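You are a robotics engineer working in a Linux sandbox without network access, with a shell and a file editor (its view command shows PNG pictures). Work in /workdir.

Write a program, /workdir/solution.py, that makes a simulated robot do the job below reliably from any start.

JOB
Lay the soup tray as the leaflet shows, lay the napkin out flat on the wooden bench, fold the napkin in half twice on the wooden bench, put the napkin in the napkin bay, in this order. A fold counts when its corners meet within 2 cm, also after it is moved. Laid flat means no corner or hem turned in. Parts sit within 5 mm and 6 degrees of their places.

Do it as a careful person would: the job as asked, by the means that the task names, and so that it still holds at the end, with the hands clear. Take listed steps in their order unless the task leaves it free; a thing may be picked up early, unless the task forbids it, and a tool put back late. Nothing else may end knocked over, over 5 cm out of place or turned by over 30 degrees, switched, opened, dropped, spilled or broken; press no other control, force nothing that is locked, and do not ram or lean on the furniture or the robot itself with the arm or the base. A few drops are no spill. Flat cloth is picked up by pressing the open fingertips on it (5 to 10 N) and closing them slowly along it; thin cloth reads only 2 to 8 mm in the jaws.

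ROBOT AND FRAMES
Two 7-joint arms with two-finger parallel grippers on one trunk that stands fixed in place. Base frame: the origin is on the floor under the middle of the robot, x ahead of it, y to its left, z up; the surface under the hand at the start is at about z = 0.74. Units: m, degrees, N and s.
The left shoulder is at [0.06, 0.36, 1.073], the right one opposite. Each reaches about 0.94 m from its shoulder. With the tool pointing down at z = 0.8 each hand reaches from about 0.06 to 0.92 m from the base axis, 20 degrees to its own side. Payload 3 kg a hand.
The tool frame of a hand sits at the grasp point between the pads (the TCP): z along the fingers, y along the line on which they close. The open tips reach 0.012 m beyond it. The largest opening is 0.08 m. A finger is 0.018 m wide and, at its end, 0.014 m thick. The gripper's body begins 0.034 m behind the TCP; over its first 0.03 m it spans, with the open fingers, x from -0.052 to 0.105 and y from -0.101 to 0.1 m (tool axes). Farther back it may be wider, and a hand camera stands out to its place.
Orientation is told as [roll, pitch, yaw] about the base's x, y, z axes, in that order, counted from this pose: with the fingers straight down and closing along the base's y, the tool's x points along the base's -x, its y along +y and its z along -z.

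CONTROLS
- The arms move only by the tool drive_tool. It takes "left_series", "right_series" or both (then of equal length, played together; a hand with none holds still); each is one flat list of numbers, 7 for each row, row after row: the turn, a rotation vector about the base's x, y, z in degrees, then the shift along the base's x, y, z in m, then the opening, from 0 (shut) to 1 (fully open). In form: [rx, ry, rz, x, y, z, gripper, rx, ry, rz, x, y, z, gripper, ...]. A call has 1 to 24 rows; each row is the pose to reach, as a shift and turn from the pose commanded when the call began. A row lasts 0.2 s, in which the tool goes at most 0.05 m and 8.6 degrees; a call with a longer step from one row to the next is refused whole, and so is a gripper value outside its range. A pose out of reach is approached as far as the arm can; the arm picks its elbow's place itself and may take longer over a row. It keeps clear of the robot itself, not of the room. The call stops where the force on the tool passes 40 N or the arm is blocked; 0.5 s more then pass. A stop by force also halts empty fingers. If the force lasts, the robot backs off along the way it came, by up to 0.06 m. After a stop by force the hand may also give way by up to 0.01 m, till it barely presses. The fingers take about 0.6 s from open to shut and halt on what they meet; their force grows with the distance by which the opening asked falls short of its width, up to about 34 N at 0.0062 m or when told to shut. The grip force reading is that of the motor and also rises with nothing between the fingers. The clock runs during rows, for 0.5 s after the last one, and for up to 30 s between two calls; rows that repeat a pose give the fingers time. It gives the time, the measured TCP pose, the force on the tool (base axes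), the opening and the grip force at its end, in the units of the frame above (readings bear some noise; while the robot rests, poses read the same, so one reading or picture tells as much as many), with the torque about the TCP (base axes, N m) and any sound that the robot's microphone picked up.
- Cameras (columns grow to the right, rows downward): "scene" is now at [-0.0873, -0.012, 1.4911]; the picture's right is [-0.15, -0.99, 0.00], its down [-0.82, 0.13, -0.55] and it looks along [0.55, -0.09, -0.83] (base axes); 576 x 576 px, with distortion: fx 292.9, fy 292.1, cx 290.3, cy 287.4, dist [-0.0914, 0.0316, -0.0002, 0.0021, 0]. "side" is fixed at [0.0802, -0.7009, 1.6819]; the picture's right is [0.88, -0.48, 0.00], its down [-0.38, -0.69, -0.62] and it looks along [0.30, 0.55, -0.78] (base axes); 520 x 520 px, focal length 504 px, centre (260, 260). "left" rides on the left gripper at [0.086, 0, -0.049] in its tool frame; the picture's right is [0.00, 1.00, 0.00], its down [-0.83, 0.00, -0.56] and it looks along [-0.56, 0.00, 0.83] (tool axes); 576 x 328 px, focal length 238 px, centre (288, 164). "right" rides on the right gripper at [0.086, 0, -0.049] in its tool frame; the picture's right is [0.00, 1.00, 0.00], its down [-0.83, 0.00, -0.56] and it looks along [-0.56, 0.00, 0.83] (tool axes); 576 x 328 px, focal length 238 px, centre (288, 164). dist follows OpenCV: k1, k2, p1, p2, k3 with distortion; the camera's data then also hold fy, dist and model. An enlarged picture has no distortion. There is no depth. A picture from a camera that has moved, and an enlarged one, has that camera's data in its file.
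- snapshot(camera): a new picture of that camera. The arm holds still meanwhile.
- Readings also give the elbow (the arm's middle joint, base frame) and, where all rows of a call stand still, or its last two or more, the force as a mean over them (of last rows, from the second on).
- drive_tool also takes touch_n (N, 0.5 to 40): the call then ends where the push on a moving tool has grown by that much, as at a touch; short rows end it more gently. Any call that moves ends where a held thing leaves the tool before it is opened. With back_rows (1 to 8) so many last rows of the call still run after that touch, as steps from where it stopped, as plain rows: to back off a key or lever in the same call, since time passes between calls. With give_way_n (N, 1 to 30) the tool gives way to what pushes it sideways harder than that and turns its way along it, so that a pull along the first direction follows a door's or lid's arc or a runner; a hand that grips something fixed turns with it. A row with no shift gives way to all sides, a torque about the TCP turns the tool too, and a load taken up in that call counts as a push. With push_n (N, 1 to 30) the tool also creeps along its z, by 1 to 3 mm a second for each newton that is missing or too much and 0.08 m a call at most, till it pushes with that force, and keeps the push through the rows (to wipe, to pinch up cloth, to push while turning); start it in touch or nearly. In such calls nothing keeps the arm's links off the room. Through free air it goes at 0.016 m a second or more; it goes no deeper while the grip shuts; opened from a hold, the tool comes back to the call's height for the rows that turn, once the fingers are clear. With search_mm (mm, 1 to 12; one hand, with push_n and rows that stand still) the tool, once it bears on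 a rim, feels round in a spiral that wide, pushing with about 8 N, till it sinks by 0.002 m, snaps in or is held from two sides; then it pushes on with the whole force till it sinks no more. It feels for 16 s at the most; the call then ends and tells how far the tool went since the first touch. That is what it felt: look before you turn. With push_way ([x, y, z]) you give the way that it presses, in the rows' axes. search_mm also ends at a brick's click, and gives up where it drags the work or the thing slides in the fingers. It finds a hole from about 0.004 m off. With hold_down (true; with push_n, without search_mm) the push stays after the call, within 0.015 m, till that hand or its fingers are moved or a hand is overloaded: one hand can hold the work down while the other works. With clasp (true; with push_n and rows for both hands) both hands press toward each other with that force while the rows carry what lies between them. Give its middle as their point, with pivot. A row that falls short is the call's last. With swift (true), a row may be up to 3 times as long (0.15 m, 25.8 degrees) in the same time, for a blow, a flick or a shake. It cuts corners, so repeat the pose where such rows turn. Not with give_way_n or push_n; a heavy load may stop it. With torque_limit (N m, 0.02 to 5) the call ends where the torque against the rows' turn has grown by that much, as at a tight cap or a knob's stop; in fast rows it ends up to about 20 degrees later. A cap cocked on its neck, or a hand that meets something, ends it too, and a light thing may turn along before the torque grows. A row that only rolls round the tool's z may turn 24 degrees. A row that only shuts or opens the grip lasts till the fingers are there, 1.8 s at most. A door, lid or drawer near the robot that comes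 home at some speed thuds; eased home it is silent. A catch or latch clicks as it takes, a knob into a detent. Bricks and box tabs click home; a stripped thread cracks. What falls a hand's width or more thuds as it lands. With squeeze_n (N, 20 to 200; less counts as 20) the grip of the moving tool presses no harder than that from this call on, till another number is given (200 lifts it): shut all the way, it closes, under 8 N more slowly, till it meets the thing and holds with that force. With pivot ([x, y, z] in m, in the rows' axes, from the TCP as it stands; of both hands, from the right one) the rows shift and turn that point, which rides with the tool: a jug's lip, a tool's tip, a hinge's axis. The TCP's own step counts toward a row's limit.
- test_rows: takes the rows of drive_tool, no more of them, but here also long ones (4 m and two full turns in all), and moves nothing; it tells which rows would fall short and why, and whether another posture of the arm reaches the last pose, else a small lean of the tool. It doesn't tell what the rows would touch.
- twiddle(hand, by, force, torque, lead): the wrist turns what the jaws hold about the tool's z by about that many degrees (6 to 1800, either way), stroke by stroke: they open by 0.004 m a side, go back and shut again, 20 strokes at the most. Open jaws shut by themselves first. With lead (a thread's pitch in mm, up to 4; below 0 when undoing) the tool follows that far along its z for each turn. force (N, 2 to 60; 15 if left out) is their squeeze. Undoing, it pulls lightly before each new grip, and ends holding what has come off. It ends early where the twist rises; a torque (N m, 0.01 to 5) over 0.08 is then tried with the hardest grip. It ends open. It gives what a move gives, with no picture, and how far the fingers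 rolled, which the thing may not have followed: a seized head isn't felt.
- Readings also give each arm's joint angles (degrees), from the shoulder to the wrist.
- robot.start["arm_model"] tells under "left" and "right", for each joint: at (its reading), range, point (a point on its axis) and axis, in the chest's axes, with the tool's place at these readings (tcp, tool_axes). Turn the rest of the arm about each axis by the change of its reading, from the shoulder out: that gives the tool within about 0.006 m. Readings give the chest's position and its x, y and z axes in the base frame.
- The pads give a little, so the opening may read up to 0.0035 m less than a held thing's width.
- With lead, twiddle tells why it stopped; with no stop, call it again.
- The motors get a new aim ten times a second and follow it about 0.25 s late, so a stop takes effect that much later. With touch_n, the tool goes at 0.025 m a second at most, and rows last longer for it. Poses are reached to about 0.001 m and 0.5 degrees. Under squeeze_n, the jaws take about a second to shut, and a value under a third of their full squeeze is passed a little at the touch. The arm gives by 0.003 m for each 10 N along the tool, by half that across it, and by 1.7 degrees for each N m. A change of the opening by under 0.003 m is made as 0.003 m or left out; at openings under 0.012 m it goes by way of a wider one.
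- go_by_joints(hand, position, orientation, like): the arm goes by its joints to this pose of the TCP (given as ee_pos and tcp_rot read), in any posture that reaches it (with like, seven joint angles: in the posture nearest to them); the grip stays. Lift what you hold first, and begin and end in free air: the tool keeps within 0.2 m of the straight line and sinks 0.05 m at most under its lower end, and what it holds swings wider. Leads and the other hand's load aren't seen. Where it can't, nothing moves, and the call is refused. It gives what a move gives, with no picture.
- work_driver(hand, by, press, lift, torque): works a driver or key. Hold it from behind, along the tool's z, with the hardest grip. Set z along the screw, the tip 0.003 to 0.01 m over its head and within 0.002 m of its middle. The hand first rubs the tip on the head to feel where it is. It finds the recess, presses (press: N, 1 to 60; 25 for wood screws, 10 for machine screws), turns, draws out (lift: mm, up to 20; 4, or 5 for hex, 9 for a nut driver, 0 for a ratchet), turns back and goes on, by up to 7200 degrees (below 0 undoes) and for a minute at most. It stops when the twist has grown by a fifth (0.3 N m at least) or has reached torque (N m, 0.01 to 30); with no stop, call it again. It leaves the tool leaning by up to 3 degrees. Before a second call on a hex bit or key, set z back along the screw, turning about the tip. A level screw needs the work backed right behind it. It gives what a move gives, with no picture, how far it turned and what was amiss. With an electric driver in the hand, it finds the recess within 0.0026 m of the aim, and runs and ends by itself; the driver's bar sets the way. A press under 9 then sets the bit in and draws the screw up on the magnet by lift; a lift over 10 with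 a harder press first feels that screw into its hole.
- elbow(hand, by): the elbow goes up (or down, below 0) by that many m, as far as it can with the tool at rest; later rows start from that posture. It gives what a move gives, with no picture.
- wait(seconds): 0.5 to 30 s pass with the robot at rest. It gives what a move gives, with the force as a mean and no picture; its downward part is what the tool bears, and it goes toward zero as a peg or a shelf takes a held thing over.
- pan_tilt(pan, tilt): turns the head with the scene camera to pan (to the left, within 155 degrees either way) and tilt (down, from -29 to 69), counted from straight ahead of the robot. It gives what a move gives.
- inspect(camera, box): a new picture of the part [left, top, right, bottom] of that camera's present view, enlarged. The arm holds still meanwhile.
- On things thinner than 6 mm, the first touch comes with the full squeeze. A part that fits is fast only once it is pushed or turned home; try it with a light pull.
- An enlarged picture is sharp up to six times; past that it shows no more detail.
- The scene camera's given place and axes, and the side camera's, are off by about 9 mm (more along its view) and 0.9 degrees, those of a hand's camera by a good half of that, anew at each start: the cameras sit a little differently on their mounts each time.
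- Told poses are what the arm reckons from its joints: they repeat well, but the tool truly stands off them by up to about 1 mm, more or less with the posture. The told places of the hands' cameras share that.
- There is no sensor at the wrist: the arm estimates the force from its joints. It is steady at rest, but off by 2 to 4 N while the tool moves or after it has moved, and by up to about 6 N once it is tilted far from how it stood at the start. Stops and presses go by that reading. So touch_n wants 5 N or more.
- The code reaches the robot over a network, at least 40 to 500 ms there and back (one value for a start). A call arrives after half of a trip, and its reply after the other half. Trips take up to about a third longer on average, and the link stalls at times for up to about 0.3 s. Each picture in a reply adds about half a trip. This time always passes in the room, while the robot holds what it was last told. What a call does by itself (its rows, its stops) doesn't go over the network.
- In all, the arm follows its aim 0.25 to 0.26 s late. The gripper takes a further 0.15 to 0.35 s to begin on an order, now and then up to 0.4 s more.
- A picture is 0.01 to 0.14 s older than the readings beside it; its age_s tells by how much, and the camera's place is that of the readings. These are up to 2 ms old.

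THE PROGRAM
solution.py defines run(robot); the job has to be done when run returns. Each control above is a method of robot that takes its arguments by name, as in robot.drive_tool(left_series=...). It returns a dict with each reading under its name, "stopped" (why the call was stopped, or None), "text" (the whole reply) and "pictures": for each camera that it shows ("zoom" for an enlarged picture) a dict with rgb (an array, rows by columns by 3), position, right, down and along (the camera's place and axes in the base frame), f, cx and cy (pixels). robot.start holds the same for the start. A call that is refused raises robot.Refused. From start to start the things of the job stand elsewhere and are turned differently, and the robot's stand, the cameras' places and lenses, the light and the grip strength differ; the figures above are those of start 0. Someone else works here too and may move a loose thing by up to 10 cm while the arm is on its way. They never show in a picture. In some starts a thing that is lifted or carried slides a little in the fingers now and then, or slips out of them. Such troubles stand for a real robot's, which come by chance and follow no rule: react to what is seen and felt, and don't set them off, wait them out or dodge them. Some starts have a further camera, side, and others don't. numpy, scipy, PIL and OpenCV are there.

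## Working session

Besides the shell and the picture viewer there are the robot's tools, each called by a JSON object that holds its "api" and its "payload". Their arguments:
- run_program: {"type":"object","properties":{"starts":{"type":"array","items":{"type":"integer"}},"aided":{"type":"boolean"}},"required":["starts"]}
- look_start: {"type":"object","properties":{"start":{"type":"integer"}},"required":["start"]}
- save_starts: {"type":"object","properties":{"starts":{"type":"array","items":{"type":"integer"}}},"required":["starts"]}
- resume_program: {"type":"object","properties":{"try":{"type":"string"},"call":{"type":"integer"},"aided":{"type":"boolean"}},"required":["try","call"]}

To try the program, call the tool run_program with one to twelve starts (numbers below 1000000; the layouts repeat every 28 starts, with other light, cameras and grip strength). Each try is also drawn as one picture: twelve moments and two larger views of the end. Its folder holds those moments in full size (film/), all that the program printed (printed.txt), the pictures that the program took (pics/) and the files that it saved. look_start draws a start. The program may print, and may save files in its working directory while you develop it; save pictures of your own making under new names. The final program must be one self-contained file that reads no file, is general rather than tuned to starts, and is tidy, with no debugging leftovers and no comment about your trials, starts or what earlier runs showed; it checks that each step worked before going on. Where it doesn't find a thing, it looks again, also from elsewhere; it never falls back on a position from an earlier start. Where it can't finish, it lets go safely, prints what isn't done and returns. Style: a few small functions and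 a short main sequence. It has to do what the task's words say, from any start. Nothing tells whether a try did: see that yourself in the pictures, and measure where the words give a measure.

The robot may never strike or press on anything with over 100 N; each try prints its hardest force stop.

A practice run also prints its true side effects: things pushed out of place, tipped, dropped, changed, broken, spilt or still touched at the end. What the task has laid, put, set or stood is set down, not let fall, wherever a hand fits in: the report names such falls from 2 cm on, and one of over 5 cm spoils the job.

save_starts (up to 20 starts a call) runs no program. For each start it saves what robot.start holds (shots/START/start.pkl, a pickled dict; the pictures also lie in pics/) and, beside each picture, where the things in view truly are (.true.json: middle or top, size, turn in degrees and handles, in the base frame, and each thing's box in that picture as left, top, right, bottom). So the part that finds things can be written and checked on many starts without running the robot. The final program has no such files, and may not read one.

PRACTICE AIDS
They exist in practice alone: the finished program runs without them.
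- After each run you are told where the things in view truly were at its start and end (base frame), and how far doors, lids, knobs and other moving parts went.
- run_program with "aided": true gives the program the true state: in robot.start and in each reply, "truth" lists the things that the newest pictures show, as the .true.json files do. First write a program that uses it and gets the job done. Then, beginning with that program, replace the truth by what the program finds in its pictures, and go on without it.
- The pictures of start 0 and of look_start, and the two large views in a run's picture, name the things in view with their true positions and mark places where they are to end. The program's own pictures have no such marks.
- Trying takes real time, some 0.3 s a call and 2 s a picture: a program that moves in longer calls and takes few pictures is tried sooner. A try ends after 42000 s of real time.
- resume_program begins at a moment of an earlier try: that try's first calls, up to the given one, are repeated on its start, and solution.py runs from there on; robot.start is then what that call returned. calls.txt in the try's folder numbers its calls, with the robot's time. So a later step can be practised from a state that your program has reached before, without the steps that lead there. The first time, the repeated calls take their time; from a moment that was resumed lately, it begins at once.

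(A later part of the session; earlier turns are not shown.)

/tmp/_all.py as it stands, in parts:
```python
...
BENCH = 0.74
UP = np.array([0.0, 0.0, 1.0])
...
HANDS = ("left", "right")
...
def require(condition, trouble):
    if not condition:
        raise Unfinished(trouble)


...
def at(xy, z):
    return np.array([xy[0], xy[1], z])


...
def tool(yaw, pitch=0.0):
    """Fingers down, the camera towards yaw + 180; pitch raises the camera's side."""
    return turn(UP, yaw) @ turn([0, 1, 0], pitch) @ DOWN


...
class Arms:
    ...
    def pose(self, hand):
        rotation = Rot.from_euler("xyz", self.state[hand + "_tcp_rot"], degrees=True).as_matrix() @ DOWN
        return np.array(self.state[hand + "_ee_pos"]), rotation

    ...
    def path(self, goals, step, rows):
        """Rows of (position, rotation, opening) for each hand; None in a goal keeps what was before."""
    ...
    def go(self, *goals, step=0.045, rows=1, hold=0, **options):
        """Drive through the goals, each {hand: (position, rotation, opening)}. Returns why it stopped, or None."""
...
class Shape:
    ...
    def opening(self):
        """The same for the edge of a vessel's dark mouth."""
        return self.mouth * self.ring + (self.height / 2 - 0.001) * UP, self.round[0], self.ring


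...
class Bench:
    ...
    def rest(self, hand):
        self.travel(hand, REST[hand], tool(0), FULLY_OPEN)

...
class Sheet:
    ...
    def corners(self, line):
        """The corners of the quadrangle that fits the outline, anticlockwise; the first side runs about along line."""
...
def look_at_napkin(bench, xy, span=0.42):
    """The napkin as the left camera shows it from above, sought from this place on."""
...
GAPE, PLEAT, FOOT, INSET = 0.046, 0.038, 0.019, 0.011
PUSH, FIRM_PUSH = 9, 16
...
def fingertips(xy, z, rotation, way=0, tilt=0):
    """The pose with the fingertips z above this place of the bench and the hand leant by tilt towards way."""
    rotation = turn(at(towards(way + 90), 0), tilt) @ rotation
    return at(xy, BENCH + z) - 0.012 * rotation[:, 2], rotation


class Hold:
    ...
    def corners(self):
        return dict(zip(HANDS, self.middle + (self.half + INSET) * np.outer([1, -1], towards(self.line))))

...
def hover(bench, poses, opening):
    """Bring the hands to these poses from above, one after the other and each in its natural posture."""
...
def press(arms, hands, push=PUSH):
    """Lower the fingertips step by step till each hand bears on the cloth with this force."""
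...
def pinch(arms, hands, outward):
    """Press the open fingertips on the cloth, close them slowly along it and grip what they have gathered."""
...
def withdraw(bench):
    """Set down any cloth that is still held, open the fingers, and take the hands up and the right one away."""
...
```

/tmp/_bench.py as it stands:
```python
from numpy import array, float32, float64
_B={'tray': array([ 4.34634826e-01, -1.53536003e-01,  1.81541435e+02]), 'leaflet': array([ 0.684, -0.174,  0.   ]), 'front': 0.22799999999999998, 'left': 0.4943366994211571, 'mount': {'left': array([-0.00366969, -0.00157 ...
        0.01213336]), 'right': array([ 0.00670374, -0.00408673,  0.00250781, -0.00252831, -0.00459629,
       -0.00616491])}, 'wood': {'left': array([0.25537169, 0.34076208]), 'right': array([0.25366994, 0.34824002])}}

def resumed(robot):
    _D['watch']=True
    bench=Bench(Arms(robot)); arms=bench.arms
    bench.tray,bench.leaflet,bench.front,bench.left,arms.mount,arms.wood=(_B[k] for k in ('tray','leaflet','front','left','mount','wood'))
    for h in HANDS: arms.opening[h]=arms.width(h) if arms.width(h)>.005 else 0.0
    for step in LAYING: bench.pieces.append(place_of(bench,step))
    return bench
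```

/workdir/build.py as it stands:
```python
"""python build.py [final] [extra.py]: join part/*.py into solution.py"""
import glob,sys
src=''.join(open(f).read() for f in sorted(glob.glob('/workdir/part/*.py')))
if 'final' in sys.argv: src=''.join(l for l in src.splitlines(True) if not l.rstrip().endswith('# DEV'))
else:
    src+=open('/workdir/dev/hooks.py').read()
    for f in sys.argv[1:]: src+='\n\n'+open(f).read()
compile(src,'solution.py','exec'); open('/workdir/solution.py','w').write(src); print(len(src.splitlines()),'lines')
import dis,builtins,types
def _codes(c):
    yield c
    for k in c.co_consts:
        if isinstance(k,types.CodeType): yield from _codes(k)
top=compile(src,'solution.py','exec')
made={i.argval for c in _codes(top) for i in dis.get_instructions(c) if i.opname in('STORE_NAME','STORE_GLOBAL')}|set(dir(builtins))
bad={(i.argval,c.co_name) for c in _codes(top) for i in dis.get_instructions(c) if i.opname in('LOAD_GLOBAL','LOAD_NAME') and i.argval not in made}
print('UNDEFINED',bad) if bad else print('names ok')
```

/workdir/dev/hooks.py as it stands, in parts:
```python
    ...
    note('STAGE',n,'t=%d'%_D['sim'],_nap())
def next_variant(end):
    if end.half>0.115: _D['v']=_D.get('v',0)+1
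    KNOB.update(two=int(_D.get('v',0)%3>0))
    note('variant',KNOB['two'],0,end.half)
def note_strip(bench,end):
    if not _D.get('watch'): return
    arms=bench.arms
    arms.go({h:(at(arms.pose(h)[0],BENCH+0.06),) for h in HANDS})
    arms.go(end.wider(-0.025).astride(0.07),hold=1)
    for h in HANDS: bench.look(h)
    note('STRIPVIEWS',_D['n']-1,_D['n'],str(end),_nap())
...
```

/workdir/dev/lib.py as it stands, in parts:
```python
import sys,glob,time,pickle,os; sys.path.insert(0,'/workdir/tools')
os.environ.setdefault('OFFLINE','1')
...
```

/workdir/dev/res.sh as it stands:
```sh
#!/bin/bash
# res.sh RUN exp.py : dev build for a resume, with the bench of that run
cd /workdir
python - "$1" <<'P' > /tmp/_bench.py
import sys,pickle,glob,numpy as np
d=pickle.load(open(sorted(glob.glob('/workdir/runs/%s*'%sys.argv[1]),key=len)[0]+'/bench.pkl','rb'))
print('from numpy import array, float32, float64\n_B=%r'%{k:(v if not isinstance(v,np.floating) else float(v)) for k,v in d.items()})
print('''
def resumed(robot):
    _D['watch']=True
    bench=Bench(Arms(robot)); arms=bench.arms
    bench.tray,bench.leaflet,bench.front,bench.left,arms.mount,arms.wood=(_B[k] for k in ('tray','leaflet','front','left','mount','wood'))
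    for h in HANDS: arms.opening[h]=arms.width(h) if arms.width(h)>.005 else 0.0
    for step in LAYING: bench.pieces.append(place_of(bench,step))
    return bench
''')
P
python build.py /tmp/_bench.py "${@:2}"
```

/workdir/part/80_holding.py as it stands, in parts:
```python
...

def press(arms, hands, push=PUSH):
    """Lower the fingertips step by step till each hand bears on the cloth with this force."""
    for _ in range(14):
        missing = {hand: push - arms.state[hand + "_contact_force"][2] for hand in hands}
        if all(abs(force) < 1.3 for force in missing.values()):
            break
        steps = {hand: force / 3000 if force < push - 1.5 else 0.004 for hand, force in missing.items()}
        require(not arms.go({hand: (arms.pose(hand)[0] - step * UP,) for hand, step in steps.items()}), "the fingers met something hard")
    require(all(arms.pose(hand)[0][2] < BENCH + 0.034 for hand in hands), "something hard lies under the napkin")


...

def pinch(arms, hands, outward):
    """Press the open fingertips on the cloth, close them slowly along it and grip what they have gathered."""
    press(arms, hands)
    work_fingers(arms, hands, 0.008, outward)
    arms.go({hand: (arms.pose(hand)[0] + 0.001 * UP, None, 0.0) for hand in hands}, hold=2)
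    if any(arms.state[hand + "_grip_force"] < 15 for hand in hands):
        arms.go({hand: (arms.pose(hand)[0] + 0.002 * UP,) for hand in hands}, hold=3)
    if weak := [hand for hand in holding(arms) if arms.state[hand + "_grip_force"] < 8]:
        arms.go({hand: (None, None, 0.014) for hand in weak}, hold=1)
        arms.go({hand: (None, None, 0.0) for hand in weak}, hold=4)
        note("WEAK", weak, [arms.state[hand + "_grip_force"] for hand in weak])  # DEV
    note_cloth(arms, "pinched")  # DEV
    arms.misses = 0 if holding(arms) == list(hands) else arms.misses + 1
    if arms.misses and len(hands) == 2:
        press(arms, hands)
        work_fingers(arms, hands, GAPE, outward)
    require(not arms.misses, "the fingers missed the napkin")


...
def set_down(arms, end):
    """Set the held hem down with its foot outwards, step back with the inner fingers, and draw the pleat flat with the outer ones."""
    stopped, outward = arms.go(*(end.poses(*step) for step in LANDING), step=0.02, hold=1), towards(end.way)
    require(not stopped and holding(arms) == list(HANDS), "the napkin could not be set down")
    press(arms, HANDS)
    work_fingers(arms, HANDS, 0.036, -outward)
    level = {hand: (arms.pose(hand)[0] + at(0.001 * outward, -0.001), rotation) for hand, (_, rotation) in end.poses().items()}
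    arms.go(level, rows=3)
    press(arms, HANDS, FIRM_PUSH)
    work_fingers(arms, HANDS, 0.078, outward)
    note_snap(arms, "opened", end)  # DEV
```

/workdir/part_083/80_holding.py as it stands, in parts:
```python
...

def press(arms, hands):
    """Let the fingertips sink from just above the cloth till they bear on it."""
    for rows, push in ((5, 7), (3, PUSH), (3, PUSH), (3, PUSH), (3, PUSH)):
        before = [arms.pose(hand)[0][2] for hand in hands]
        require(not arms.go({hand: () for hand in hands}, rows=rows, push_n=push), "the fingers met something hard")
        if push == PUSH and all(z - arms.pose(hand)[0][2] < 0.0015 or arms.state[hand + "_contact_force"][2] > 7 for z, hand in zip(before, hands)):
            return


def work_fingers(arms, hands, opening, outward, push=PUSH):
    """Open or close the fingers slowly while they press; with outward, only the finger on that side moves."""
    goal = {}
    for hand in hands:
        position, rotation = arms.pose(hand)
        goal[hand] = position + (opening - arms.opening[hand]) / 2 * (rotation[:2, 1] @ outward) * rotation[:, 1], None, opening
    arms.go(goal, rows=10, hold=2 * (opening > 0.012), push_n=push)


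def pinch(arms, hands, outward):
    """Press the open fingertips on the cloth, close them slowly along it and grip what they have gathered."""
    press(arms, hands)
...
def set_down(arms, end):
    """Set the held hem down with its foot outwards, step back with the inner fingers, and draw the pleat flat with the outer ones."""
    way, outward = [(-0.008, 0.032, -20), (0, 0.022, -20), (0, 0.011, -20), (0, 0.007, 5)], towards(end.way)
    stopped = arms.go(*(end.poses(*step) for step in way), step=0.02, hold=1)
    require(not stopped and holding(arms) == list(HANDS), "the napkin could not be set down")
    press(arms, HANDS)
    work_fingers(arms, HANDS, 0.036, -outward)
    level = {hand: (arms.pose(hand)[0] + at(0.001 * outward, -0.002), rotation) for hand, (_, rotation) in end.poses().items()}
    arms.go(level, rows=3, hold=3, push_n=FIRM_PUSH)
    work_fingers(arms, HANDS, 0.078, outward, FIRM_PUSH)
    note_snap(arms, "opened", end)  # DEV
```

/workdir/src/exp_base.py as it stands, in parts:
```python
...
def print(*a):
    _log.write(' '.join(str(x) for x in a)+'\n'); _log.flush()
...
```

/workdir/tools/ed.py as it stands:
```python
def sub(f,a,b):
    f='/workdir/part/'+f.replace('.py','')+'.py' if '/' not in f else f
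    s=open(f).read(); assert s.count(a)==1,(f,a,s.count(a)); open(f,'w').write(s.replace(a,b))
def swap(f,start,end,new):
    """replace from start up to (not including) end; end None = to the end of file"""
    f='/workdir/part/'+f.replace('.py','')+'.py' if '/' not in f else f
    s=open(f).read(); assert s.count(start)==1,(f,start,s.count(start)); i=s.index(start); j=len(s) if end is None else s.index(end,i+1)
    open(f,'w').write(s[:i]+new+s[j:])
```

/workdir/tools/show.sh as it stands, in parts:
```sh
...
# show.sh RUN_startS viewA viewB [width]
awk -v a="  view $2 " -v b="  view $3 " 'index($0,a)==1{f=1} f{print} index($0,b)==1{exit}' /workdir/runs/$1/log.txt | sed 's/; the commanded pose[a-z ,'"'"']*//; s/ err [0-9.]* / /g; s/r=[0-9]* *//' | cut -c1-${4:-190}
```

```bash
cd /workdir && python - <<'E'
import sys; sys.path.insert(0,'/workdir/tools')
from ed import *
swap('/workdir/dev/hooks.py','def next_variant','def note_strip','')
E
cat dev/mock.py | cut -c1-200
```

```text
"""mock.py RUN [extra.py]: run the cloth steps on a kinematic stand-in that replays RUN's napkin views"""
import sys; ARGS=sys.argv[1:]; sys.argv=sys.argv[:1]
import os; os.environ['OFFLINE']=os.environ.get('V','0')
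exec(open('/workdir/dev/sheets.py').read())
class Mock:
    class Refused(Exception): pass
    def __init__(self,s):
        self.start=pickle.load(open('/workdir/shots/%d/start.pkl'%s,'rb')); self.s=dict(self.start); self.s['stopped']=None; self.n=0
    def drive_tool(self,**k):
        self.n+=1
        for h in HANDS:
            if h+'_series' in k:
                r=np.array(k[h+'_series']).reshape(-1,7); assert 1<=len(r)<=24
                d=np.diff(np.vstack([np.zeros(7),r]),axis=0); assert np.linalg.norm(d[:,3:6],axis=1).max()<=0.05,d
                R=Rot.from_rotvec(np.vstack([np.zeros(3),r[:,:3]]),degrees=True); assert np.degrees((R[1:]*R[:-1].inv()).magnitude()).max()<=8.6
                self.s[h+'_ee_pos']=list(np.array(self.s[h+'_ee_pos'])+r[-1,3:6])
                self.s[h+'_tcp_rot']=list((R[-1]*Rot.from_euler('xyz',self.s[h+'_tcp_rot'],degrees=True)).as_euler('xyz',degrees=True))
                self.s[h+'_gripper_width']=max(0.002,r[-1,6]*.08); self.s[h+'_grip_force']=30*(r[-1,6]==0)
                self.s['time_s']+=len(r)*.2/2+.3
        return dict(self.s)
    def go_by_joints(self,hand,position,orientation,like):
        self.s[hand+'_ee_pos'],self.s[hand+'_tcp_rot']=position,orientation; return dict(self.s)
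    def snapshot(self,camera): return dict(self.s,truth=DEV['truth'])
    def test_rows(self,**k):
        assert all(len(v)<=24*7 for v in k.values()); return dict(text='every row is in reach')
    def pan_tilt(self,**k): return dict(self.s)
    def wait(self,**k): return dict(self.s)
RUN=ARGS[0]; S=int(RUN.split('start')[1])%28
for f in ARGS[1:]: exec(open(f).read())
_seq=[d for d in sheets(RUN) if d['share']>0.06]
def look_at_napkin(bench,xy,span=0.42):
    d=_seq.pop(0) if len(_seq)>1 else _seq[0]
    sh=Sheet(getview(RUN,d['n']),d['mid'],BENCH+.001); note_sheet(sh); return sh
def aim_at_corners(bench,hold): return hold
def setup(robot):
    bench=Bench(Arms(robot)); b=pickle.load(open(rundir(RUN)+'/bench.pkl','rb'))
    bench.tray,bench.leaflet,bench.front,bench.left=b['tray'],b['leaflet'],b['front'],b['left']
    for step in LAYING: bench.pieces.append(place_of(bench,step))
    return bench
_note=note
def note(*a):
    if a and a[0] in('CRASH','UNFINISHED'): print(*a)
    else: _note(*a)
if 'NOREQ' in os.environ:
    def require(c,t): pass
    _bte=bring_to_edge
    def bring_to_edge(bench,sheet,way):
        try: return _bte(bench,sheet,way)
        except Unfinished:
            L=.3 if way==90 else .15; y=bench.left+JUT
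            return np.array([[.58,y],[.43,y],[.43,y-L],[.58,y-L]])
r=Mock(S); t=time.time(); run(r); print('ok',r.n,'calls',round(time.time()-t),'s; views left',len(_seq))
```

```bash
cd /workdir && sed -i 's/^def aim_at_corners(bench,hold): return hold/&\nSheet.enlarged=lambda self,*a:self/' dev/mock.py && NOREQ=1 timeout 500 python dev/mock.py 060_start3 dev/cloth_run.py | tail -8 | cut -c1-200; python build.py dev/cloth_run.py
```

```text
UNFINISHED the napkin could not be laid flat
ok 2377 calls 52 s; views left 1
2140 lines
names ok
```

{"api": "run_program", "payload": {"starts": [2,13], "aided": true}}

```text
start 2: the program ran to its end; ended at 820 s after 529 calls; force stops 17, the hardest at 70 N; side effects: none; picture: runs/085_start2/film.png
truly, at the start (base frame, m): soup tray middle [0.454, -0.131, 0.751], turned -90.0 degrees; straw bowl stand middle [0.386, -0.369, 0.762], turned -91.0 degrees; clay soup bowl middle [0.362, -0.5, 0.781], turned 9.0 degrees; soup bowl lid middle [0.499, -0.456, 0.771], turned -91.0 degrees; sauce dish middle [0.632, -0.421, 0.767], turned -91.0 degrees; sauce dish middle [0.598, -0.49, 0.767], turned 99.0 degrees; sauce dish middle [0.475, -0.571, 0.763], turned -171.0 degrees; cork coaster middle [0.493, -0.351, 0.757], turned -91.0 degrees; red clay tumbler middle [0.577, -0.353, 0.786], turned -91.0 degrees; salt shaker middle [0.714, -0.437, 0.769], turned 73.0 degrees; napkin middle [0.806, 0.385, 0.757], its own corners [[0.781, 0.355, 0.741], [0.749, 0.398, 0.771], [0.765, 0.471, 0.751], [0.897, 0.318, 0.741]], 29% lying open; wooden bench top [0.68, -0.1, 0.74], turned -90.0 degrees; napkin bay top [0.407, -0.069, 0.746], turned -90.0 degrees; tray leaflet middle [0.765, 0.02, 0.873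], turned -96.0 degrees; table ware board middle [0.497, -0.438, 0.745], turned -91.0 degrees
truly, at the end (base frame, m): soup tray middle [0.454, -0.131, 0.751], turned -90.0 degrees; straw bowl stand middle [0.386, -0.369, 0.762], turned -91.0 degrees; clay soup bowl middle [0.362, -0.5, 0.781], turned 9.0 degrees; soup bowl lid middle [0.499, -0.456, 0.771], turned -91.0 degrees; sauce dish middle [0.632, -0.421, 0.767], turned -91.0 degrees; sauce dish middle [0.598, -0.49, 0.767], turned 99.0 degrees; sauce dish middle [0.475, -0.571, 0.763], turned -171.0 degrees; cork coaster middle [0.493, -0.351, 0.757], turned -91.0 degrees; red clay tumbler middle [0.577, -0.353, 0.786], turned -91.0 degrees; salt shaker middle [0.714, -0.437, 0.769], turned 73.0 degrees; napkin middle [0.554, 0.337, 0.743], its own corners [[0.625, 0.18, 0.741], [0.628, 0.483, 0.741], [0.609, 0.497, 0.743], [0.613, 0.209, 0.742]], 53% lying open; wooden bench top [0.68, -0.1, 0.74], turned -90.0 degrees; napkin bay top [0.407, -0.069, 0.746], turned -90.0 degrees; tray leaflet middle [0.765, 0.02, 0.873], turned -96.0 degrees; table ware board middle [0.497, -0.438, 0.745], turned -91.0 degrees

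start 13: the program ran to its end; ended at 835 s after 502 calls; force stops 14, the hardest at 73 N; side effects: none; picture: runs/085_start13/film.png
truly, at the start (base frame, m): soup tray middle [0.462, -0.02, 0.751], turned 87.0 degrees; straw bowl stand middle [0.328, -0.379, 0.762], turned -90.0 degrees; clay soup bowl middle [0.284, -0.579, 0.778], turned 178.0 degrees; soup bowl lid middle [0.443, -0.463, 0.771], turned -90.0 degrees; sauce dish middle [0.681, -0.464, 0.757], turned 21.0 degrees; sauce dish middle [0.541, -0.559, 0.767], turned 68.0 degrees; sauce dish middle [0.413, -0.584, 0.762], turned -105.0 degrees; cork coaster middle [0.434, -0.359, 0.757], turned -90.0 degrees; red clay tumbler middle [0.518, -0.359, 0.786], turned -90.0 degrees; salt shaker middle [0.65, -0.393, 0.757], turned 80.0 degrees; napkin middle [0.815, 0.351, 0.755], its own corners [[0.795, 0.305, 0.741], [0.729, 0.351, 0.741], [0.773, 0.383, 0.772], [0.936, 0.32, 0.742]], 33% lying open; wooden bench top [0.63, -0.1, 0.74], turned -90.0 degrees; napkin bay top [0.505, -0.085, 0.746], turned 87.0 degrees; tray leaflet middle [0.773, -0.177, 0.873], turned -94.0 degrees; table ware board middle [0.44, -0.445, 0.745], turned -90.0 degrees
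truly, at the end (base frame, m): soup tray middle [0.462, -0.02, 0.751], turned 87.0 degrees; straw bowl stand middle [0.328, -0.379, 0.762], turned -90.0 degrees; clay soup bowl middle [0.284, -0.579, 0.778], turned 178.0 degrees; soup bowl lid middle [0.443, -0.463, 0.771], turned -90.0 degrees; sauce dish middle [0.681, -0.464, 0.757], turned 21.0 degrees; sauce dish middle [0.541, -0.559, 0.767], turned 68.0 degrees; sauce dish middle [0.413, -0.584, 0.762], turned -105.0 degrees; cork coaster middle [0.434, -0.359, 0.757], turned -90.0 degrees; red clay tumbler middle [0.518, -0.359, 0.786], turned -90.0 degrees; salt shaker middle [0.65, -0.393, 0.757], turned 80.0 degrees; napkin middle [0.523, 0.399, 0.742], its own corners [[0.362, 0.273, 0.741], [0.417, 0.57, 0.748], [0.679, 0.524, 0.741], [0.602, 0.273, 0.741]], 90% lying open; wooden bench top [0.63, -0.1, 0.74], turned -90.0 degrees; napkin bay top [0.505, -0.085, 0.746], turned 87.0 degrees; table ware board middle [0.44, -0.445, 0.745], turned -90.0 degrees; tray leaflet middle [0.773, -0.177, 0.873], turned -94.0 degrees
```

```bash
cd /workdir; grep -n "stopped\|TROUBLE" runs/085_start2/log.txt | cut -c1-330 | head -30
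```

```text
79:  go t=108.3 r=164 stopped in row 10 (left hand): the held thing left the tool; the commanded pose is now the measured one  (l [0.4987 0.3823 0.7543] [0.1 -1.4 -84.9] err 1.3 [1 0.6 1.7] 0.0065 0.5) (r [0.5163 0.1746 0.7542] [-0.4 -1.1 95.4] err 0.8 [-0.1 1.7 3] 0.0078 0.7)
84:  go t=116.5 r=197 stopped in row 13 (left hand): the force on the tool changed by as much as was asked; the commanded pose now lies on the row's line, as far along as the tool got {'touch_n': 5} (l [0.3971 0.5003 1.031] [-0.1 -6.8 -120.1] err 21.2 [-1.2 -1.1 -0.8] 0.0024 30.7) (r [0.2843 0.3048 1.031] [-0.1 -6.8 60] err 20.6
135:  go t=183.7 r=358 stopped in row 8 (right hand): the force on the tool changed by as much as was asked; the commanded pose now lies on the row's line, as far along as the tool got {'touch_n': 5} (l [0.729 0.3877 1.03] [0 -0.2 -99.8] err 6.1 [-0.2 -1 0.6] 0.002 33.6) (r [0.68 0.112 1.03] [-2.8 -6.7 80.4] err 6.1 [0.2 4.4 1] 
141:  go t=192.4 r=388 stopped in row 1 (left hand): the force on the tool passed its limit at 70 N (the readings are from after the stop); the commanded pose is now the measured one  (l [0.4308 0.4396 0.7553] [4.5 0.1 -100.3] err 2.6 [1.7 -1.9 2.9] 0.002 32.7) (r [0.3807 0.1653 0.7546] [-4.8 0.2 80] err 3.9 [1 4.2 0.7] 0.002 25
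142:TROUBLE the fingers met something hard
168:  go t=221.9 r=426 stopped in row 1 (left hand): the force on the tool passed its limit at 62 N (the readings are from after the stop); the commanded pose is now the measured one  (l [0.4309 0.4488 0.7536] [0 0.1 -100.9] err 3.8 [-1.5 -0.9 14.3] 0.0462 0.7) (r [0.3756 0.1706 0.7537] [0.1 -0.1 79.1] err 1.4 [0.5 3.6 1.5] 0.04
169:TROUBLE the fingers met something hard
189:  go t=245.1 r=447 stopped in row 1 (left hand): the force on the tool passed its limit at 48 N (the readings are from after the stop); the commanded pose is now the measured one  (l [0.4297 0.4487 0.7539] [-0.2 0.1 -100.7] err 1.8 [-0.4 0.6 1.1] 0.0459 0.4) (r [0.3755 0.1714 0.7535] [0 -0.1 79.2] err 0.3 [0.9 0.4 0.4] 0.045
190:TROUBLE the fingers met something hard
210:  go t=268.5 r=475 stopped in row 1 (left hand): the force on the tool passed its limit at 61 N (the readings are from after the stop); the commanded pose is now the measured one  (l [0.4305 0.4478 0.7538] [0 -0.1 -100.9] err 2.3 [1.2 0.6 5.1] 0.0462 0.2) (r [0.3755 0.1711 0.7533] [0 0.2 78.8] err 1.3 [1.2 1.7 2.8] 0.0459 0.
211:TROUBLE the fingers met something hard
237:  go t=304.1 r=564 stopped in row 5 (right hand): the force on the tool changed by as much as was asked; the commanded pose now lies on the row's line, as far along as the tool got {'touch_n': 5} (l [0.7315 0.2876 1.03] [0.1 -1.1 -110.3] err 24.2 [-0.5 -3 -0.9] 0.002 32.7) (r [0.6457 0.0558 1.028] [-0.1 -0.9 69.8] err 22.8 [
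243:  go t=313.0 r=606 stopped in row 1 (left hand): the force on the tool passed its limit at 64 N (the readings are from after the stop); the commanded pose is now the measured one  (l [0.4453 0.3915 0.7553] [4.7 0.3 -109.8] err 2.3 [0.9 -0.2 2.3] 0.002 33.4) (r [0.3621 0.1617 0.7544] [-4.5 -0.1 69.6] err 1 [1.9 3.4 4] 0.002 2
244:TROUBLE the fingers met something hard
245:  go t=313.7 r=609 stopped in row 1 (left hand): the force on the tool passed its limit at 48 N (the readings are from after the stop); the commanded pose is now the measured one  (l [0.4452 0.3915 0.7548] [4.8 0.4 -109.7] err 0.5 [-1.2 0.5 3.4] 0.002 33.2) (r [0.362 0.1618 0.7545] [-4.5 -0.1 69.6] err 0.2 [0.4 3 2.8] 0.002 
265:  go t=344.7 r=669 stopped in row 1 (left hand): the force on the tool passed its limit at 48 N (the readings are from after the stop); the commanded pose is now the measured one  (l [0.4387 0.3737 0.7534] [0 -0.5 -112.7] err 3.4 [0.1 1.2 3.5] 0.0459 0.5) (r [0.3545 0.1728 0.7555] [0 -0.7 67.7] err 2.3 [-0.2 3.4 2.3] 0.0462 
266:TROUBLE the fingers met something hard
282:  go t=370.2 r=697 stopped in row 1 (left hand): the force on the tool passed its limit at 52 N (the readings are from after the stop); the commanded pose is now the measured one  (l [0.4423 0.3958 0.7545] [0.1 0 -111.4] err 2.6 [2.8 0 2.2] 0.0459 0.2) (r [0.3525 0.1705 0.7538] [-0.1 0 68.4] err 0.1 [-0.9 2.1 -0.3] 0.0462 0.
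283:TROUBLE the fingers met something hard
302:  go t=395.9 r=729 stopped in row 1 (left hand): the force on the tool passed its limit at 49 N (the readings are from after the stop); the commanded pose is now the measured one  (l [0.446 0.4184 0.7539] [-0.2 0.1 -110.5] err 2 [1.3 -0.2 0] 0.0459 0.1) (r [0.3608 0.1931 0.7532] [0.2 0.2 69.3] err 0.6 [-0.4 1.3 2] 0.0462 0)
303:TROUBLE the fingers met something hard
319:  go t=421.0 r=752 stopped in row 1 (left hand): the force on the tool passed its limit at 40 N (the readings are from after the stop); the commanded pose is now the measured one  (l [0.4113 0.333 0.7544] [-0.2 -6.3 -110] err 0.9 [-0.1 -2 1.2] 0.0459 0.1) (r [0.3533 0.1753 0.7546] [-0.2 -6.3 70] err 2.3 [-0.4 2.5 1.8] 0.0462
320:TROUBLE the fingers met something hard
339:  go t=447.8 r=783 stopped in row 1 (left hand): the force on the tool passed its limit at 53 N (the readings are from after the stop); the commanded pose is now the measured one  (l [0.4105 0.333 0.755] [-0.2 -6.4 -109.7] err 3.8 [0.1 0.8 1.2] 0.0459 0.2) (r [0.3535 0.1763 0.7545] [0 -6.6 70.4] err 1.7 [0.7 0.7 0.1] 0.0462 
340:TROUBLE the fingers met something hard
357:  go t=471.7 r=809 stopped in row 1 (left hand): the force on the tool passed its limit at 57 N (the readings are from after the stop); the commanded pose is now the measured one  (l [0.4089 0.3356 0.755] [-0.1 -5.8 -109.3] err 1.7 [1.6 1 1.2] 0.0459 0.1) (r [0.3509 0.1729 0.7546] [0.1 -6.1 70.3] err 2.1 [0.6 2.1 3.8] 0.0462
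358:TROUBLE the fingers met something hard
387:  go t=510.2 r=881 stopped in row 7 (right hand): the force on the tool changed by as much as was asked; the commanded pose now lies on the row's line, as far along as the tool got {'touch_n': 5} (l [0.4134 0.5165 1.03] [0 0.2 -119.8] err 1.5 [-1.1 -3.4 0.7] 0.002 18.8) (r [0.2681 0.2646 1.03] [0 0 60.2] err 1.9 [1.5 5.8 1.2
431:  go t=556.4 r=979 stopped in row 1 (left hand): the force on the tool passed its limit at 60 N (the readings are from after the stop); the commanded pose is now the measured one  (l [0.3615 0.2486 0.7538] [0.1 -0.2 -30.3] err 1.5 [0.4 0.1 1.6] 0.0456 0.1) (r [0.5869 0.1168 0.7534] [-0.1 -0.3 149.7] err 0.5 [1.8 1.7 1.8] 0.0
432:TROUBLE the fingers met something hard
```

```bash
cd /workdir && f=runs/085_start2/log.txt; s() { sed -n "$1p" $f | sed 's/the force on the tool passed its limit at//; s/(the readings.*measured one//; s/ r=[0-9]*//' | cut -c1-220; echo; }; s 72,79; s 139,141; s 163,168; s 184,189; s 261,265
```

```text
  go t=100.6   (l [0.5159 0.3836 0.7645] [0.3 -1.6 -84.7] err 0.4 [0.4 0.5 -0.5] 0.0459 0.1) (r [0.5346 0.1761 0.7643] [-0.1 -1.4 95] err 0.4 [0.1 0.4 0.1] 0.0459 0.1)
  go t=101.3   (l [0.5158 0.3835 0.7602] [0.3 -1.6 -84.7] err 0.3 [0 -0.5 1.7] 0.0459 0) (r [0.5345 0.1764 0.7598] [-0.1 -1.5 95] err 0.6 [0.6 3 2.9] 0.0459 0)
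  go t=102.1   (l [0.5157 0.3836 0.7581] [0.3 -1.6 -84.7] err 0.4 [-0.4 0.2 0.9] 0.0459 0) (r [0.5345 0.1763 0.7586] [-0.1 -1.5 95] err 0.8 [0.4 2.9 3.3] 0.0459 0)
  go t=102.8   (l [0.5161 0.3835 0.7544] [0.3 -1.6 -84.7] err 0.5 [0.9 0.1 0.7] 0.0459 0.2) (r [0.5347 0.1762 0.7567] [-0.1 -1.5 95] err 0.2 [-0.5 2.6 2.4] 0.0459 0)
  go t=103.6   (l [0.5163 0.3835 0.7539] [0.1 -1.5 -84.6] err 3.5 [-0.9 0.8 6.7] 0.0462 0.3) (r [0.5344 0.1762 0.7548] [-0.1 -1.5 95] err 0.4 [0.7 3.3 2.6] 0.0459 0)
  go t=104.4   (l [0.5167 0.3838 0.7536] [-0.1 -1.4 -85.1] err 0.7 [-2.6 1.8 10.6] 0.0462 0.7) (r [0.5345 0.1764 0.7538] [-0.2 -1.5 95] err 1.2 [0.2 1.6 5.3] 0.0459 0)
  go t=105.2   (l [0.5166 0.3837 0.7536] [-0.1 -1.4 -84.9] err 0.6 [-0.9 1.9 9.3] 0.0462 0.2) (r [0.5348 0.1767 0.7537] [-0.3 -1.5 95] err 1.2 [-0.8 1.5 8] 0.0459 0.1)
  go t=108.3 stopped in row 10 (left hand): the held thing left the tool; the commanded pose is now the measured one  (l [0.4987 0.3823 0.7543] [0.1 -1.4 -84.9] err 1.3 [1 0.6 1.7] 0.0065 0.5) (r [0.5163 0.1746 0.7542] [

  go t=190.6   (l [0.43 0.4395 0.7557] [4.6 0 -100.3] err 0.7 [-1.8 -2.3 2.1] 0.002 33.4) (r [0.3806 0.1645 0.7569] [-4.8 0.1 80] err 0.4 [1.5 3.4 2.3] 0.002 26)
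  go t=191.3   (l [0.4306 0.4393 0.7547] [4.5 0 -100.3] err 1.4 [1.2 0.2 3.2] 0.002 33.2) (r [0.3804 0.1644 0.7548] [-4.8 0.1 80] err 0.3 [0.8 4.3 0.6] 0.002 25.9)
  go t=192.4 stopped in row 1 (left hand):  70 N   (l [0.4308 0.4396 0.7553] [4.5 0.1 -100.3] err 2.6 [1.7 -1.9 2.9] 0.002 32.7) (r [0.3807 0.1653 0.7546] [-4.8 0.2 80] err 3.9 [1 4.2 0.7] 0.002 25.9)

  go t=218.2   (l [0.43 0.4486 0.7644] [0 0 -100.9] err 0.5 [0.7 -1 0.9] 0.0459 0.1) (r [0.3757 0.1707 0.7642] [0.1 -0.1 79.1] err 0.2 [1.3 2.2 -0.1] 0.0459 0.1)
  go t=218.9   (l [0.4301 0.4485 0.76] [0 0 -100.9] err 0.4 [0.1 0.4 1.6] 0.0459 0.1) (r [0.3758 0.1708 0.7598] [0.1 0 79.1] err 0.4 [1.3 1.6 1.4] 0.0459 0.2)
  go t=219.7   (l [0.4299 0.4487 0.7578] [0 0 -100.9] err 0.4 [-0.1 -0.4 0.3] 0.0459 0.1) (r [0.3755 0.171 0.7557] [0.1 0 79.1] err 0.4 [-1.6 2.1 2.5] 0.0459 0)
  go t=220.4   (l [0.4298 0.4484 0.7539] [0 0 -100.9] err 0.3 [1.1 -0.2 0.5] 0.0459 0) (r [0.3757 0.1707 0.754] [0.1 -0.1 79.1] err 0.6 [0.7 3.7 3] 0.0459 0)
  go t=221.2   (l [0.4301 0.4485 0.7534] [-0.1 0.1 -100.9] err 3.5 [-3.9 -1.1 20.7] 0.0462 0.1) (r [0.3759 0.1708 0.7535] [0 -0.1 79.1] err 1.5 [1.4 2.1 5.4] 0.0459 0.3)
  go t=221.9 stopped in row 1 (left hand):  62 N   (l [0.4309 0.4488 0.7536] [0 0.1 -100.9] err 3.8 [-1.5 -0.9 14.3] 0.0462 0.7) (r [0.3756 0.1706 0.7537] [0.1 -0.1 79.1] err 1.4 [0.5 3.6 1.5] 0.0459 0)

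  corners (moved [0 1] err [-3 16]) (moved [-2 5] err [0 -2])
  go t=241.6   (l [0.4289 0.4486 0.7637] [-0.1 0.1 -100.7] err 0.4 [-0.2 0.5 0.5] 0.0459 0) (r [0.3759 0.1715 0.7635] [0 -0.1 79.1] err 0.7 [1.4 1.1 0.2] 0.0459 0.1)
  go t=242.4   (l [0.4288 0.4484 0.7599] [-0.1 0.2 -100.7] err 0.3 [-0.8 1.2 0.6] 0.0459 0) (r [0.3756 0.1716 0.7602] [0 -0.1 79.2] err 0.8 [0.3 1.4 2.1] 0.0459 0.1)
  go t=243.1   (l [0.4287 0.4484 0.7554] [-0.1 0.2 -100.7] err 0.5 [-0.5 0.2 1.1] 0.0459 0) (r [0.3755 0.1716 0.7574] [0 -0.1 79.2] err 0.5 [0.6 2.2 2] 0.0459 0.1)
  go t=243.9   (l [0.4288 0.4484 0.7534] [-0.1 0.2 -100.7] err 2 [-1.2 1.1 5.9] 0.0462 0.4) (r [0.3755 0.1714 0.7554] [0 -0.1 79.1] err 0.4 [0.6 2.6 2.3] 0.0459 0.1)
  go t=245.1 stopped in row 1 (left hand):  48 N   (l [0.4297 0.4487 0.7539] [-0.2 0.1 -100.7] err 1.8 [-0.4 0.6 1.1] 0.0459 0.4) (r [0.3755 0.1714 0.7535] [0 -0.1 79.2] err 0.3 [0.9 0.4 0.4] 0.0459 0.1)

  go t=341.1   (l [0.4378 0.3736 0.7643] [0.2 -0.5 -112.7] err 0.3 [0.4 0.3 0.3] 0.0459 0.1) (r [0.3547 0.1727 0.7642] [0 -0.7 67.7] err 0.2 [1.4 3.9 1.9] 0.0462 0.1)
  go t=341.8   (l [0.4381 0.3737 0.7603] [0.2 -0.5 -112.7] err 0.3 [0.1 0.6 -0.9] 0.0459 0.1) (r [0.3545 0.173 0.7617] [0 -0.7 67.7] err 0.4 [2.3 3.4 0.8] 0.0462 0)
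  go t=342.6   (l [0.4381 0.3737 0.756] [0.2 -0.5 -112.7] err 0.3 [0.9 -0.4 1.1] 0.0459 0.3) (r [0.3546 0.1727 0.7578] [0 -0.7 67.7] err 0.3 [1.5 3 1.8] 0.0462 0)
  go t=344.1   (l [0.4382 0.3735 0.754] [-0.2 -0.5 -112.6] err 2 [-0.2 -0.7 0.2] 0.0459 0) (r [0.3545 0.1727 0.7555] [0 -0.7 67.7] err 0.1 [0.5 4.3 2.1] 0.0462 0.1)
  go t=344.7 stopped in row 1 (left hand):  48 N   (l [0.4387 0.3737 0.7534] [0 -0.5 -112.7] err 3.4 [0.1 1.2 3.5] 0.0459 0.5) (r [0.3545 0.1728 0.7555] [0 -0.7 67.7] err 2.3 [-0.2 3.4 2.3] 0.0462 0.1)
```

```bash
cd /workdir && cat > dev/exp/e86.py <<'E'
def run(robot):
    bench=resumed(robot); arms=bench.arms; hand='left'
    xy=np.array((0.435,0.265))
    for yaw,lean,op in ((-105,0,GAPE),(-15,0,GAPE),(-60,0,GAPE),(-15,-20,GAPE),(-185,25,GAPE),(-105,-20,GAPE),(-105,20,GAPE),(-105,0,0.02)):
        try: hover(bench,{hand:fingertips(xy,0.008,tool(yaw,lean))},op)
        except Unfinished as t: print(yaw,lean,t); withdraw(bench); continue
        out=[]
        for dz in (2,2,1,1,1,1,1,1,1,0,0):
            if dz>0 and arms.state[hand+'_contact_force'][2]>12: dz=0
            s=arms.go({hand:(arms.pose(hand)[0]-dz*0.001*UP,)})
            out.append('%d:%.1f%s'%(dz,arms.state[hand+'_contact_force'][2],'!'+s.split('limit at')[-1][:4] if s else ''))
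            if s: break
        print(yaw,lean,op,*out,np.round(arms.state['left_joint angles']))
        arms.go({hand:(arms.pose(hand)[0]+0.05*UP,)})
E
bash dev/res.sh 073_start1 dev/exp/e86.py
```

```text
2144 lines
names ok
```

{"api": "resume_program", "payload": {"try": "073_start1", "call": 131, "aided": false}}

```text
start 1: the program ran to its end; ended at 436 s after 107 calls; force stops 4, the hardest at 55 N; side effects: none; picture: runs/086_start1/film.png
truly, at the start (base frame, m): soup tray middle [0.436, -0.153, 0.751], turned -178.0 degrees; straw bowl stand middle [0.281, -0.448, 0.762], turned -131.0 degrees; clay soup bowl middle [0.294, -0.688, 0.777], turned -140.0 degrees; soup bowl lid middle [0.443, -0.563, 0.771], turned -90.0 degrees; sauce dish middle [0.644, -0.555, 0.757], turned 13.0 degrees; sauce dish middle [0.577, -0.662, 0.767], turned 66.0 degrees; sauce dish middle [0.498, -0.635, 0.767], turned -90.0 degrees; cork coaster middle [0.43, -0.409, 0.754], turned 9.0 degrees; red clay tumbler middle [0.518, -0.459, 0.786], turned -90.0 degrees; salt shaker middle [0.656, -0.468, 0.769], turned -126.0 degrees; napkin middle [0.785, 0.268, 0.756], its own corners [[0.752, 0.24, 0.741], [0.739, 0.266, 0.772], [0.724, 0.328, 0.741], [0.876, 0.213, 0.741]], 28% lying open; wooden bench top [0.63, -0.2, 0.74], turned -90.0 degrees; napkin bay top [0.497, -0.105, 0.746], turned -178.0 degrees; tray leaflet middle [0.78, -0.171, 0.873], turned -90.0 degrees; table ware board middle [0.44, -0.545, 0.745], turned -90.0 degrees
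truly, at the end (base frame, m): soup tray middle [0.436, -0.153, 0.751], turned -178.0 degrees; straw bowl stand middle [0.281, -0.448, 0.762], turned -131.0 degrees; clay soup bowl middle [0.294, -0.688, 0.777], turned -140.0 degrees; soup bowl lid middle [0.443, -0.563, 0.771], turned -90.0 degrees; sauce dish middle [0.644, -0.555, 0.757], turned 13.0 degrees; sauce dish middle [0.577, -0.662, 0.767], turned 66.0 degrees; sauce dish middle [0.498, -0.635, 0.767], turned -90.0 degrees; cork coaster middle [0.43, -0.409, 0.754], turned 9.0 degrees; red clay tumbler middle [0.518, -0.459, 0.786], turned -90.0 degrees; salt shaker middle [0.656, -0.468, 0.769], turned -126.0 degrees; napkin middle [0.602, 0.247, 0.741], its own corners [[0.388, 0.265, 0.741], [0.588, 0.037, 0.741], [0.814, 0.224, 0.741], [0.622, 0.459, 0.741]], 99% lying open; wooden bench top [0.63, -0.2, 0.74], turned -90.0 degrees; napkin bay top [0.497, -0.105, 0.746], turned -178.0 degrees; tray leaflet middle [0.78, -0.171, 0.873], turned -90.0 degrees
-105 0 0.046 2:-2.6 2:-2.5 1:-1.8 1:-1.9 1:-0.7 1:0.0 1:1.2 1:1.5! 53  [ 17.  21.  -1. 155.   6.   4. -95.]
-15 0 0.046 2:-1.2 2:-1.4 1:-1.6 1:-1.2 1:0.0 1:8.8 1:-0.6! 55  [ 14.  21.   0. 155.  -1.   4.   0.]
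-60 0 0.046 2:-1.2 2:-1.2 1:-1.0 1:-0.5 1:0.6 1:1.0 1:-1.2! 52  [ 14.  21.   0. 155.  -0.   4. -46.]
-15 -20 0.046 2:-0.2 2:1.8 1:2.4 1:3.3 1:10.6 1:24.9 0:10.9 1:15.7 0:6.7 0:32.9 0:13.4 [ -8.  31.  26. 162.  23. -32. -25.]
-185 25 0.046 2:1.8 2:3.6 1:5.7 1:13.8 0:23.1 0:9.5 1:15.3 0:11.3 1:10.8 0:19.0 0:11.6 [ -12.   24.   19.  145. -152.   15.  -30.]
-105 -20 0.046 2:0.6 2:3.2 1:7.4 1:9.4 1:13.6 0:12.3 0:12.1 0:12.1 0:12.4 0:12.2 0:11.9 [  19.   21.   -5.  148.   64.   24. -152.]
-105 20 0.046 2:0.4 2:2.4 1:7.0 1:10.3 1:13.1 0:13.0 0:12.9 0:13.0 0:12.9 0:12.9 0:12.7 [  8.  21.   6. 148. -66.  24. -28.]
-105 0 0.02 2:0.7 2:0.7 1:1.0 1:0.8 1:7.1 1:29.4 0:32.3 0:-1.3! 48  [ 17.  21.  -1. 155.   6.   4. -95.]
```

```bash
cd /workdir
cat > /tmp/e4.py <<'E'
import sys; sys.path.insert(0,'/workdir/tools')
from ed import *
f='80_holding'
swap(f,'def press(arms, hands, push=PUSH):','def pinch(','''def press(arms, hands):
    """Let the fingertips sink from just above the cloth till they bear on it."""
    for rows, push in ((5, 7), (3, PUSH), (3, PUSH), (3, PUSH), (3, PUSH)):
        before = [arms.pose(hand)[0][2] for hand in hands]
        require(not arms.go({hand: () for hand in hands}, rows=rows, push_n=push), "the fingers met something hard")
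        if push == PUSH and all(z - arms.pose(hand)[0][2] < 0.0015 or arms.state[hand + "_contact_force"][2] > 7 for z, hand in zip(before, hands)):
            break
    require(all(arms.pose(hand)[0][2] < BENCH + 0.037 for hand in hands), "something hard lies under the napkin")


def work_fingers(arms, hands, opening, outward, push=PUSH):
    """Open or close the fingers slowly while they press; with outward, only the finger on that side moves."""
    goal = {}
    for hand in hands:
        position, rotation = arms.pose(hand)
        goal[hand] = position + (opening - arms.opening[hand]) / 2 * (rotation[:2, 1] @ outward) * rotation[:, 1], None, opening
    arms.go(goal, rows=10, hold=2 * (opening > 0.012), push_n=push)


''')
sub(f,'''    arms.go(level, rows=3)
    press(arms, HANDS, FIRM_PUSH)
    work_fingers(arms, HANDS, 0.078, outward)
''','''    arms.go(level, rows=3, hold=3, push_n=FIRM_PUSH)
    work_fingers(arms, HANDS, 0.078, outward, FIRM_PUSH)
''')
sub(f,'at(0.001 * outward, -0.001)','at(0.001 * outward, -0.002)')
E
python /tmp/e4.py; cat > dev/exp/e87.py <<'E'
def run(robot):
    bench=resumed(robot); arms=bench.arms; hand='left'
    bench.rest('left')
    hover(bench,{'right':fingertips((0.45,0.25),0.012,tool(90))},0.05); press(arms,['right'])
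    arms.go({'right':(at((0.33,0.355),arms.pose('right')[0][2]),)},rows=14,push_n=7); withdraw(bench)
    print(look_at_napkin(bench,(0.5,0.33)).corners(45).round(2))
    for x in (0.35,0.40,0.45,0.50):
      for lean in (-20,-13):
        out=[]
        for rel in (30,0,-35,-65):
            p=fingertips((x,0.35),0.01,tool(-90+rel,lean))
            try:
                if rel==30 and lean==-20: hover(bench,{hand:p},GAPE)
                else: arms.go({hand:(p[0]+0.03*UP,p[1])},{hand:p},hold=1)
                press(arms,[hand]); F=[arms.state[hand+'_contact_force'][2]]
                for push in (9,16,16):
                    s=arms.go({hand:()},rows=4,push_n=push); F.append(arms.state[hand+'_contact_force'][2])
                    if s: F.append('!'+s.split('limit at')[-1][:4]); break
                out.append('%d:%s'%(rel,','.join('%.0f'%f if not isinstance(f,str) else f for f in F)))
            except Unfinished as t: out.append('%d:STOP%s'%(rel,(arms.state['stopped'] or '').split('limit at')[-1][:4]))
            arms.go({hand:(arms.pose(hand)[0]+0.03*UP,)})
        print(x,lean,*out,np.round(arms.state['left_joint angles']))
E
bash dev/res.sh 073_start1 dev/exp/e87.py
```

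```text
2149 lines
names ok
```

{"api": "resume_program", "payload": {"try": "073_start1", "call": 131, "aided": false}}

```text
start 1: the program ran to its end; ended at 626 s after 203 calls; force stops 12, the hardest at 90 N; side effects: none; picture: runs/087_start1/film.png
truly, at the start (base frame, m): soup tray middle [0.436, -0.153, 0.751], turned -178.0 degrees; straw bowl stand middle [0.281, -0.448, 0.762], turned -131.0 degrees; clay soup bowl middle [0.294, -0.688, 0.777], turned -140.0 degrees; soup bowl lid middle [0.443, -0.563, 0.771], turned -90.0 degrees; sauce dish middle [0.644, -0.555, 0.757], turned 13.0 degrees; sauce dish middle [0.577, -0.662, 0.767], turned 66.0 degrees; sauce dish middle [0.498, -0.635, 0.767], turned -90.0 degrees; cork coaster middle [0.43, -0.409, 0.754], turned 9.0 degrees; red clay tumbler middle [0.518, -0.459, 0.786], turned -90.0 degrees; salt shaker middle [0.656, -0.468, 0.769], turned -126.0 degrees; napkin middle [0.785, 0.268, 0.756], its own corners [[0.752, 0.24, 0.741], [0.739, 0.266, 0.772], [0.724, 0.328, 0.741], [0.876, 0.213, 0.741]], 28% lying open; wooden bench top [0.63, -0.2, 0.74], turned -90.0 degrees; napkin bay top [0.497, -0.105, 0.746], turned -178.0 degrees; tray leaflet middle [0.78, -0.171, 0.873], turned -90.0 degrees; table ware board middle [0.44, -0.545, 0.745], turned -90.0 degrees
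truly, at the end (base frame, m): soup tray middle [0.436, -0.153, 0.751], turned -178.0 degrees; straw bowl stand middle [0.281, -0.448, 0.762], turned -131.0 degrees; clay soup bowl middle [0.294, -0.688, 0.777], turned -140.0 degrees; soup bowl lid middle [0.443, -0.563, 0.771], turned -90.0 degrees; sauce dish middle [0.644, -0.555, 0.757], turned 13.0 degrees; sauce dish middle [0.577, -0.662, 0.767], turned 66.0 degrees; sauce dish middle [0.498, -0.635, 0.767], turned -90.0 degrees; cork coaster middle [0.43, -0.409, 0.754], turned 9.0 degrees; red clay tumbler middle [0.518, -0.459, 0.786], turned -90.0 degrees; salt shaker middle [0.656, -0.468, 0.769], turned -126.0 degrees; napkin middle [0.478, 0.328, 0.741], its own corners [[0.269, 0.37, 0.741], [0.434, 0.125, 0.741], [0.687, 0.28, 0.741], [0.522, 0.515, 0.706]], 97% lying open; wooden bench top [0.63, -0.2, 0.74], turned -90.0 degrees; napkin bay top [0.497, -0.105, 0.746], turned -178.0 degrees; tray leaflet middle [0.78, -0.171, 0.873], turned -90.0 degrees
[[0.43 0.13]
 [0.69 0.28]
 [0.53 0.53]
 [0.27 0.37]]
0.35 -20 30:STOP 50  0:STOP 84  -35:STOP 50  -65:STOP 84  [ -28.    9.   26.  162.    8.   28. -164.]
0.35 -13 30:5,17,4,30 0:STOP 90  -35:STOP 66  -65:STOP 58  [ -28.    8.   27.  166.    6.   19. -162.]
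0.4 -20 30:27,18,5,7 0:2,2,24,-0,! 85  -35:13,21,15,10 -65:3,15,18,17 [  -2.   14.    2.  153.   15.   32. -169.]
0.4 -13 30:15,5,25,30 0:STOP 64  -35:STOP 82  -65:STOP 81  [  -2.   11.    3.  158.   13.   22. -166.]
0.45 -20 30:18,6,25,22 0:2,16,30,24 -35:11,8,24,15 -65:10,10,18,19 [  23.   21.  -22.  143.   27.   39. -177.]
0.45 -13 30:3,3,5,10 0:11,11,8,18 -35:18,4,26,8 -65:10,9,18,20 [  23.   19.  -20.  147.   27.   29. -176.]
0.5 -20 30:11,11,17,17 0:11,8,17,17 -35:11,11,16,16 -65:11,11,16,16 [  22.   26.  -21.  134.   27.   44. -176.]
0.5 -13 30:13,10,17,17 0:10,10,16,16 -35:10,9,16,18 -65:10,9,18,15 [  23.   24.  -20.  138.   26.   34. -175.]
```

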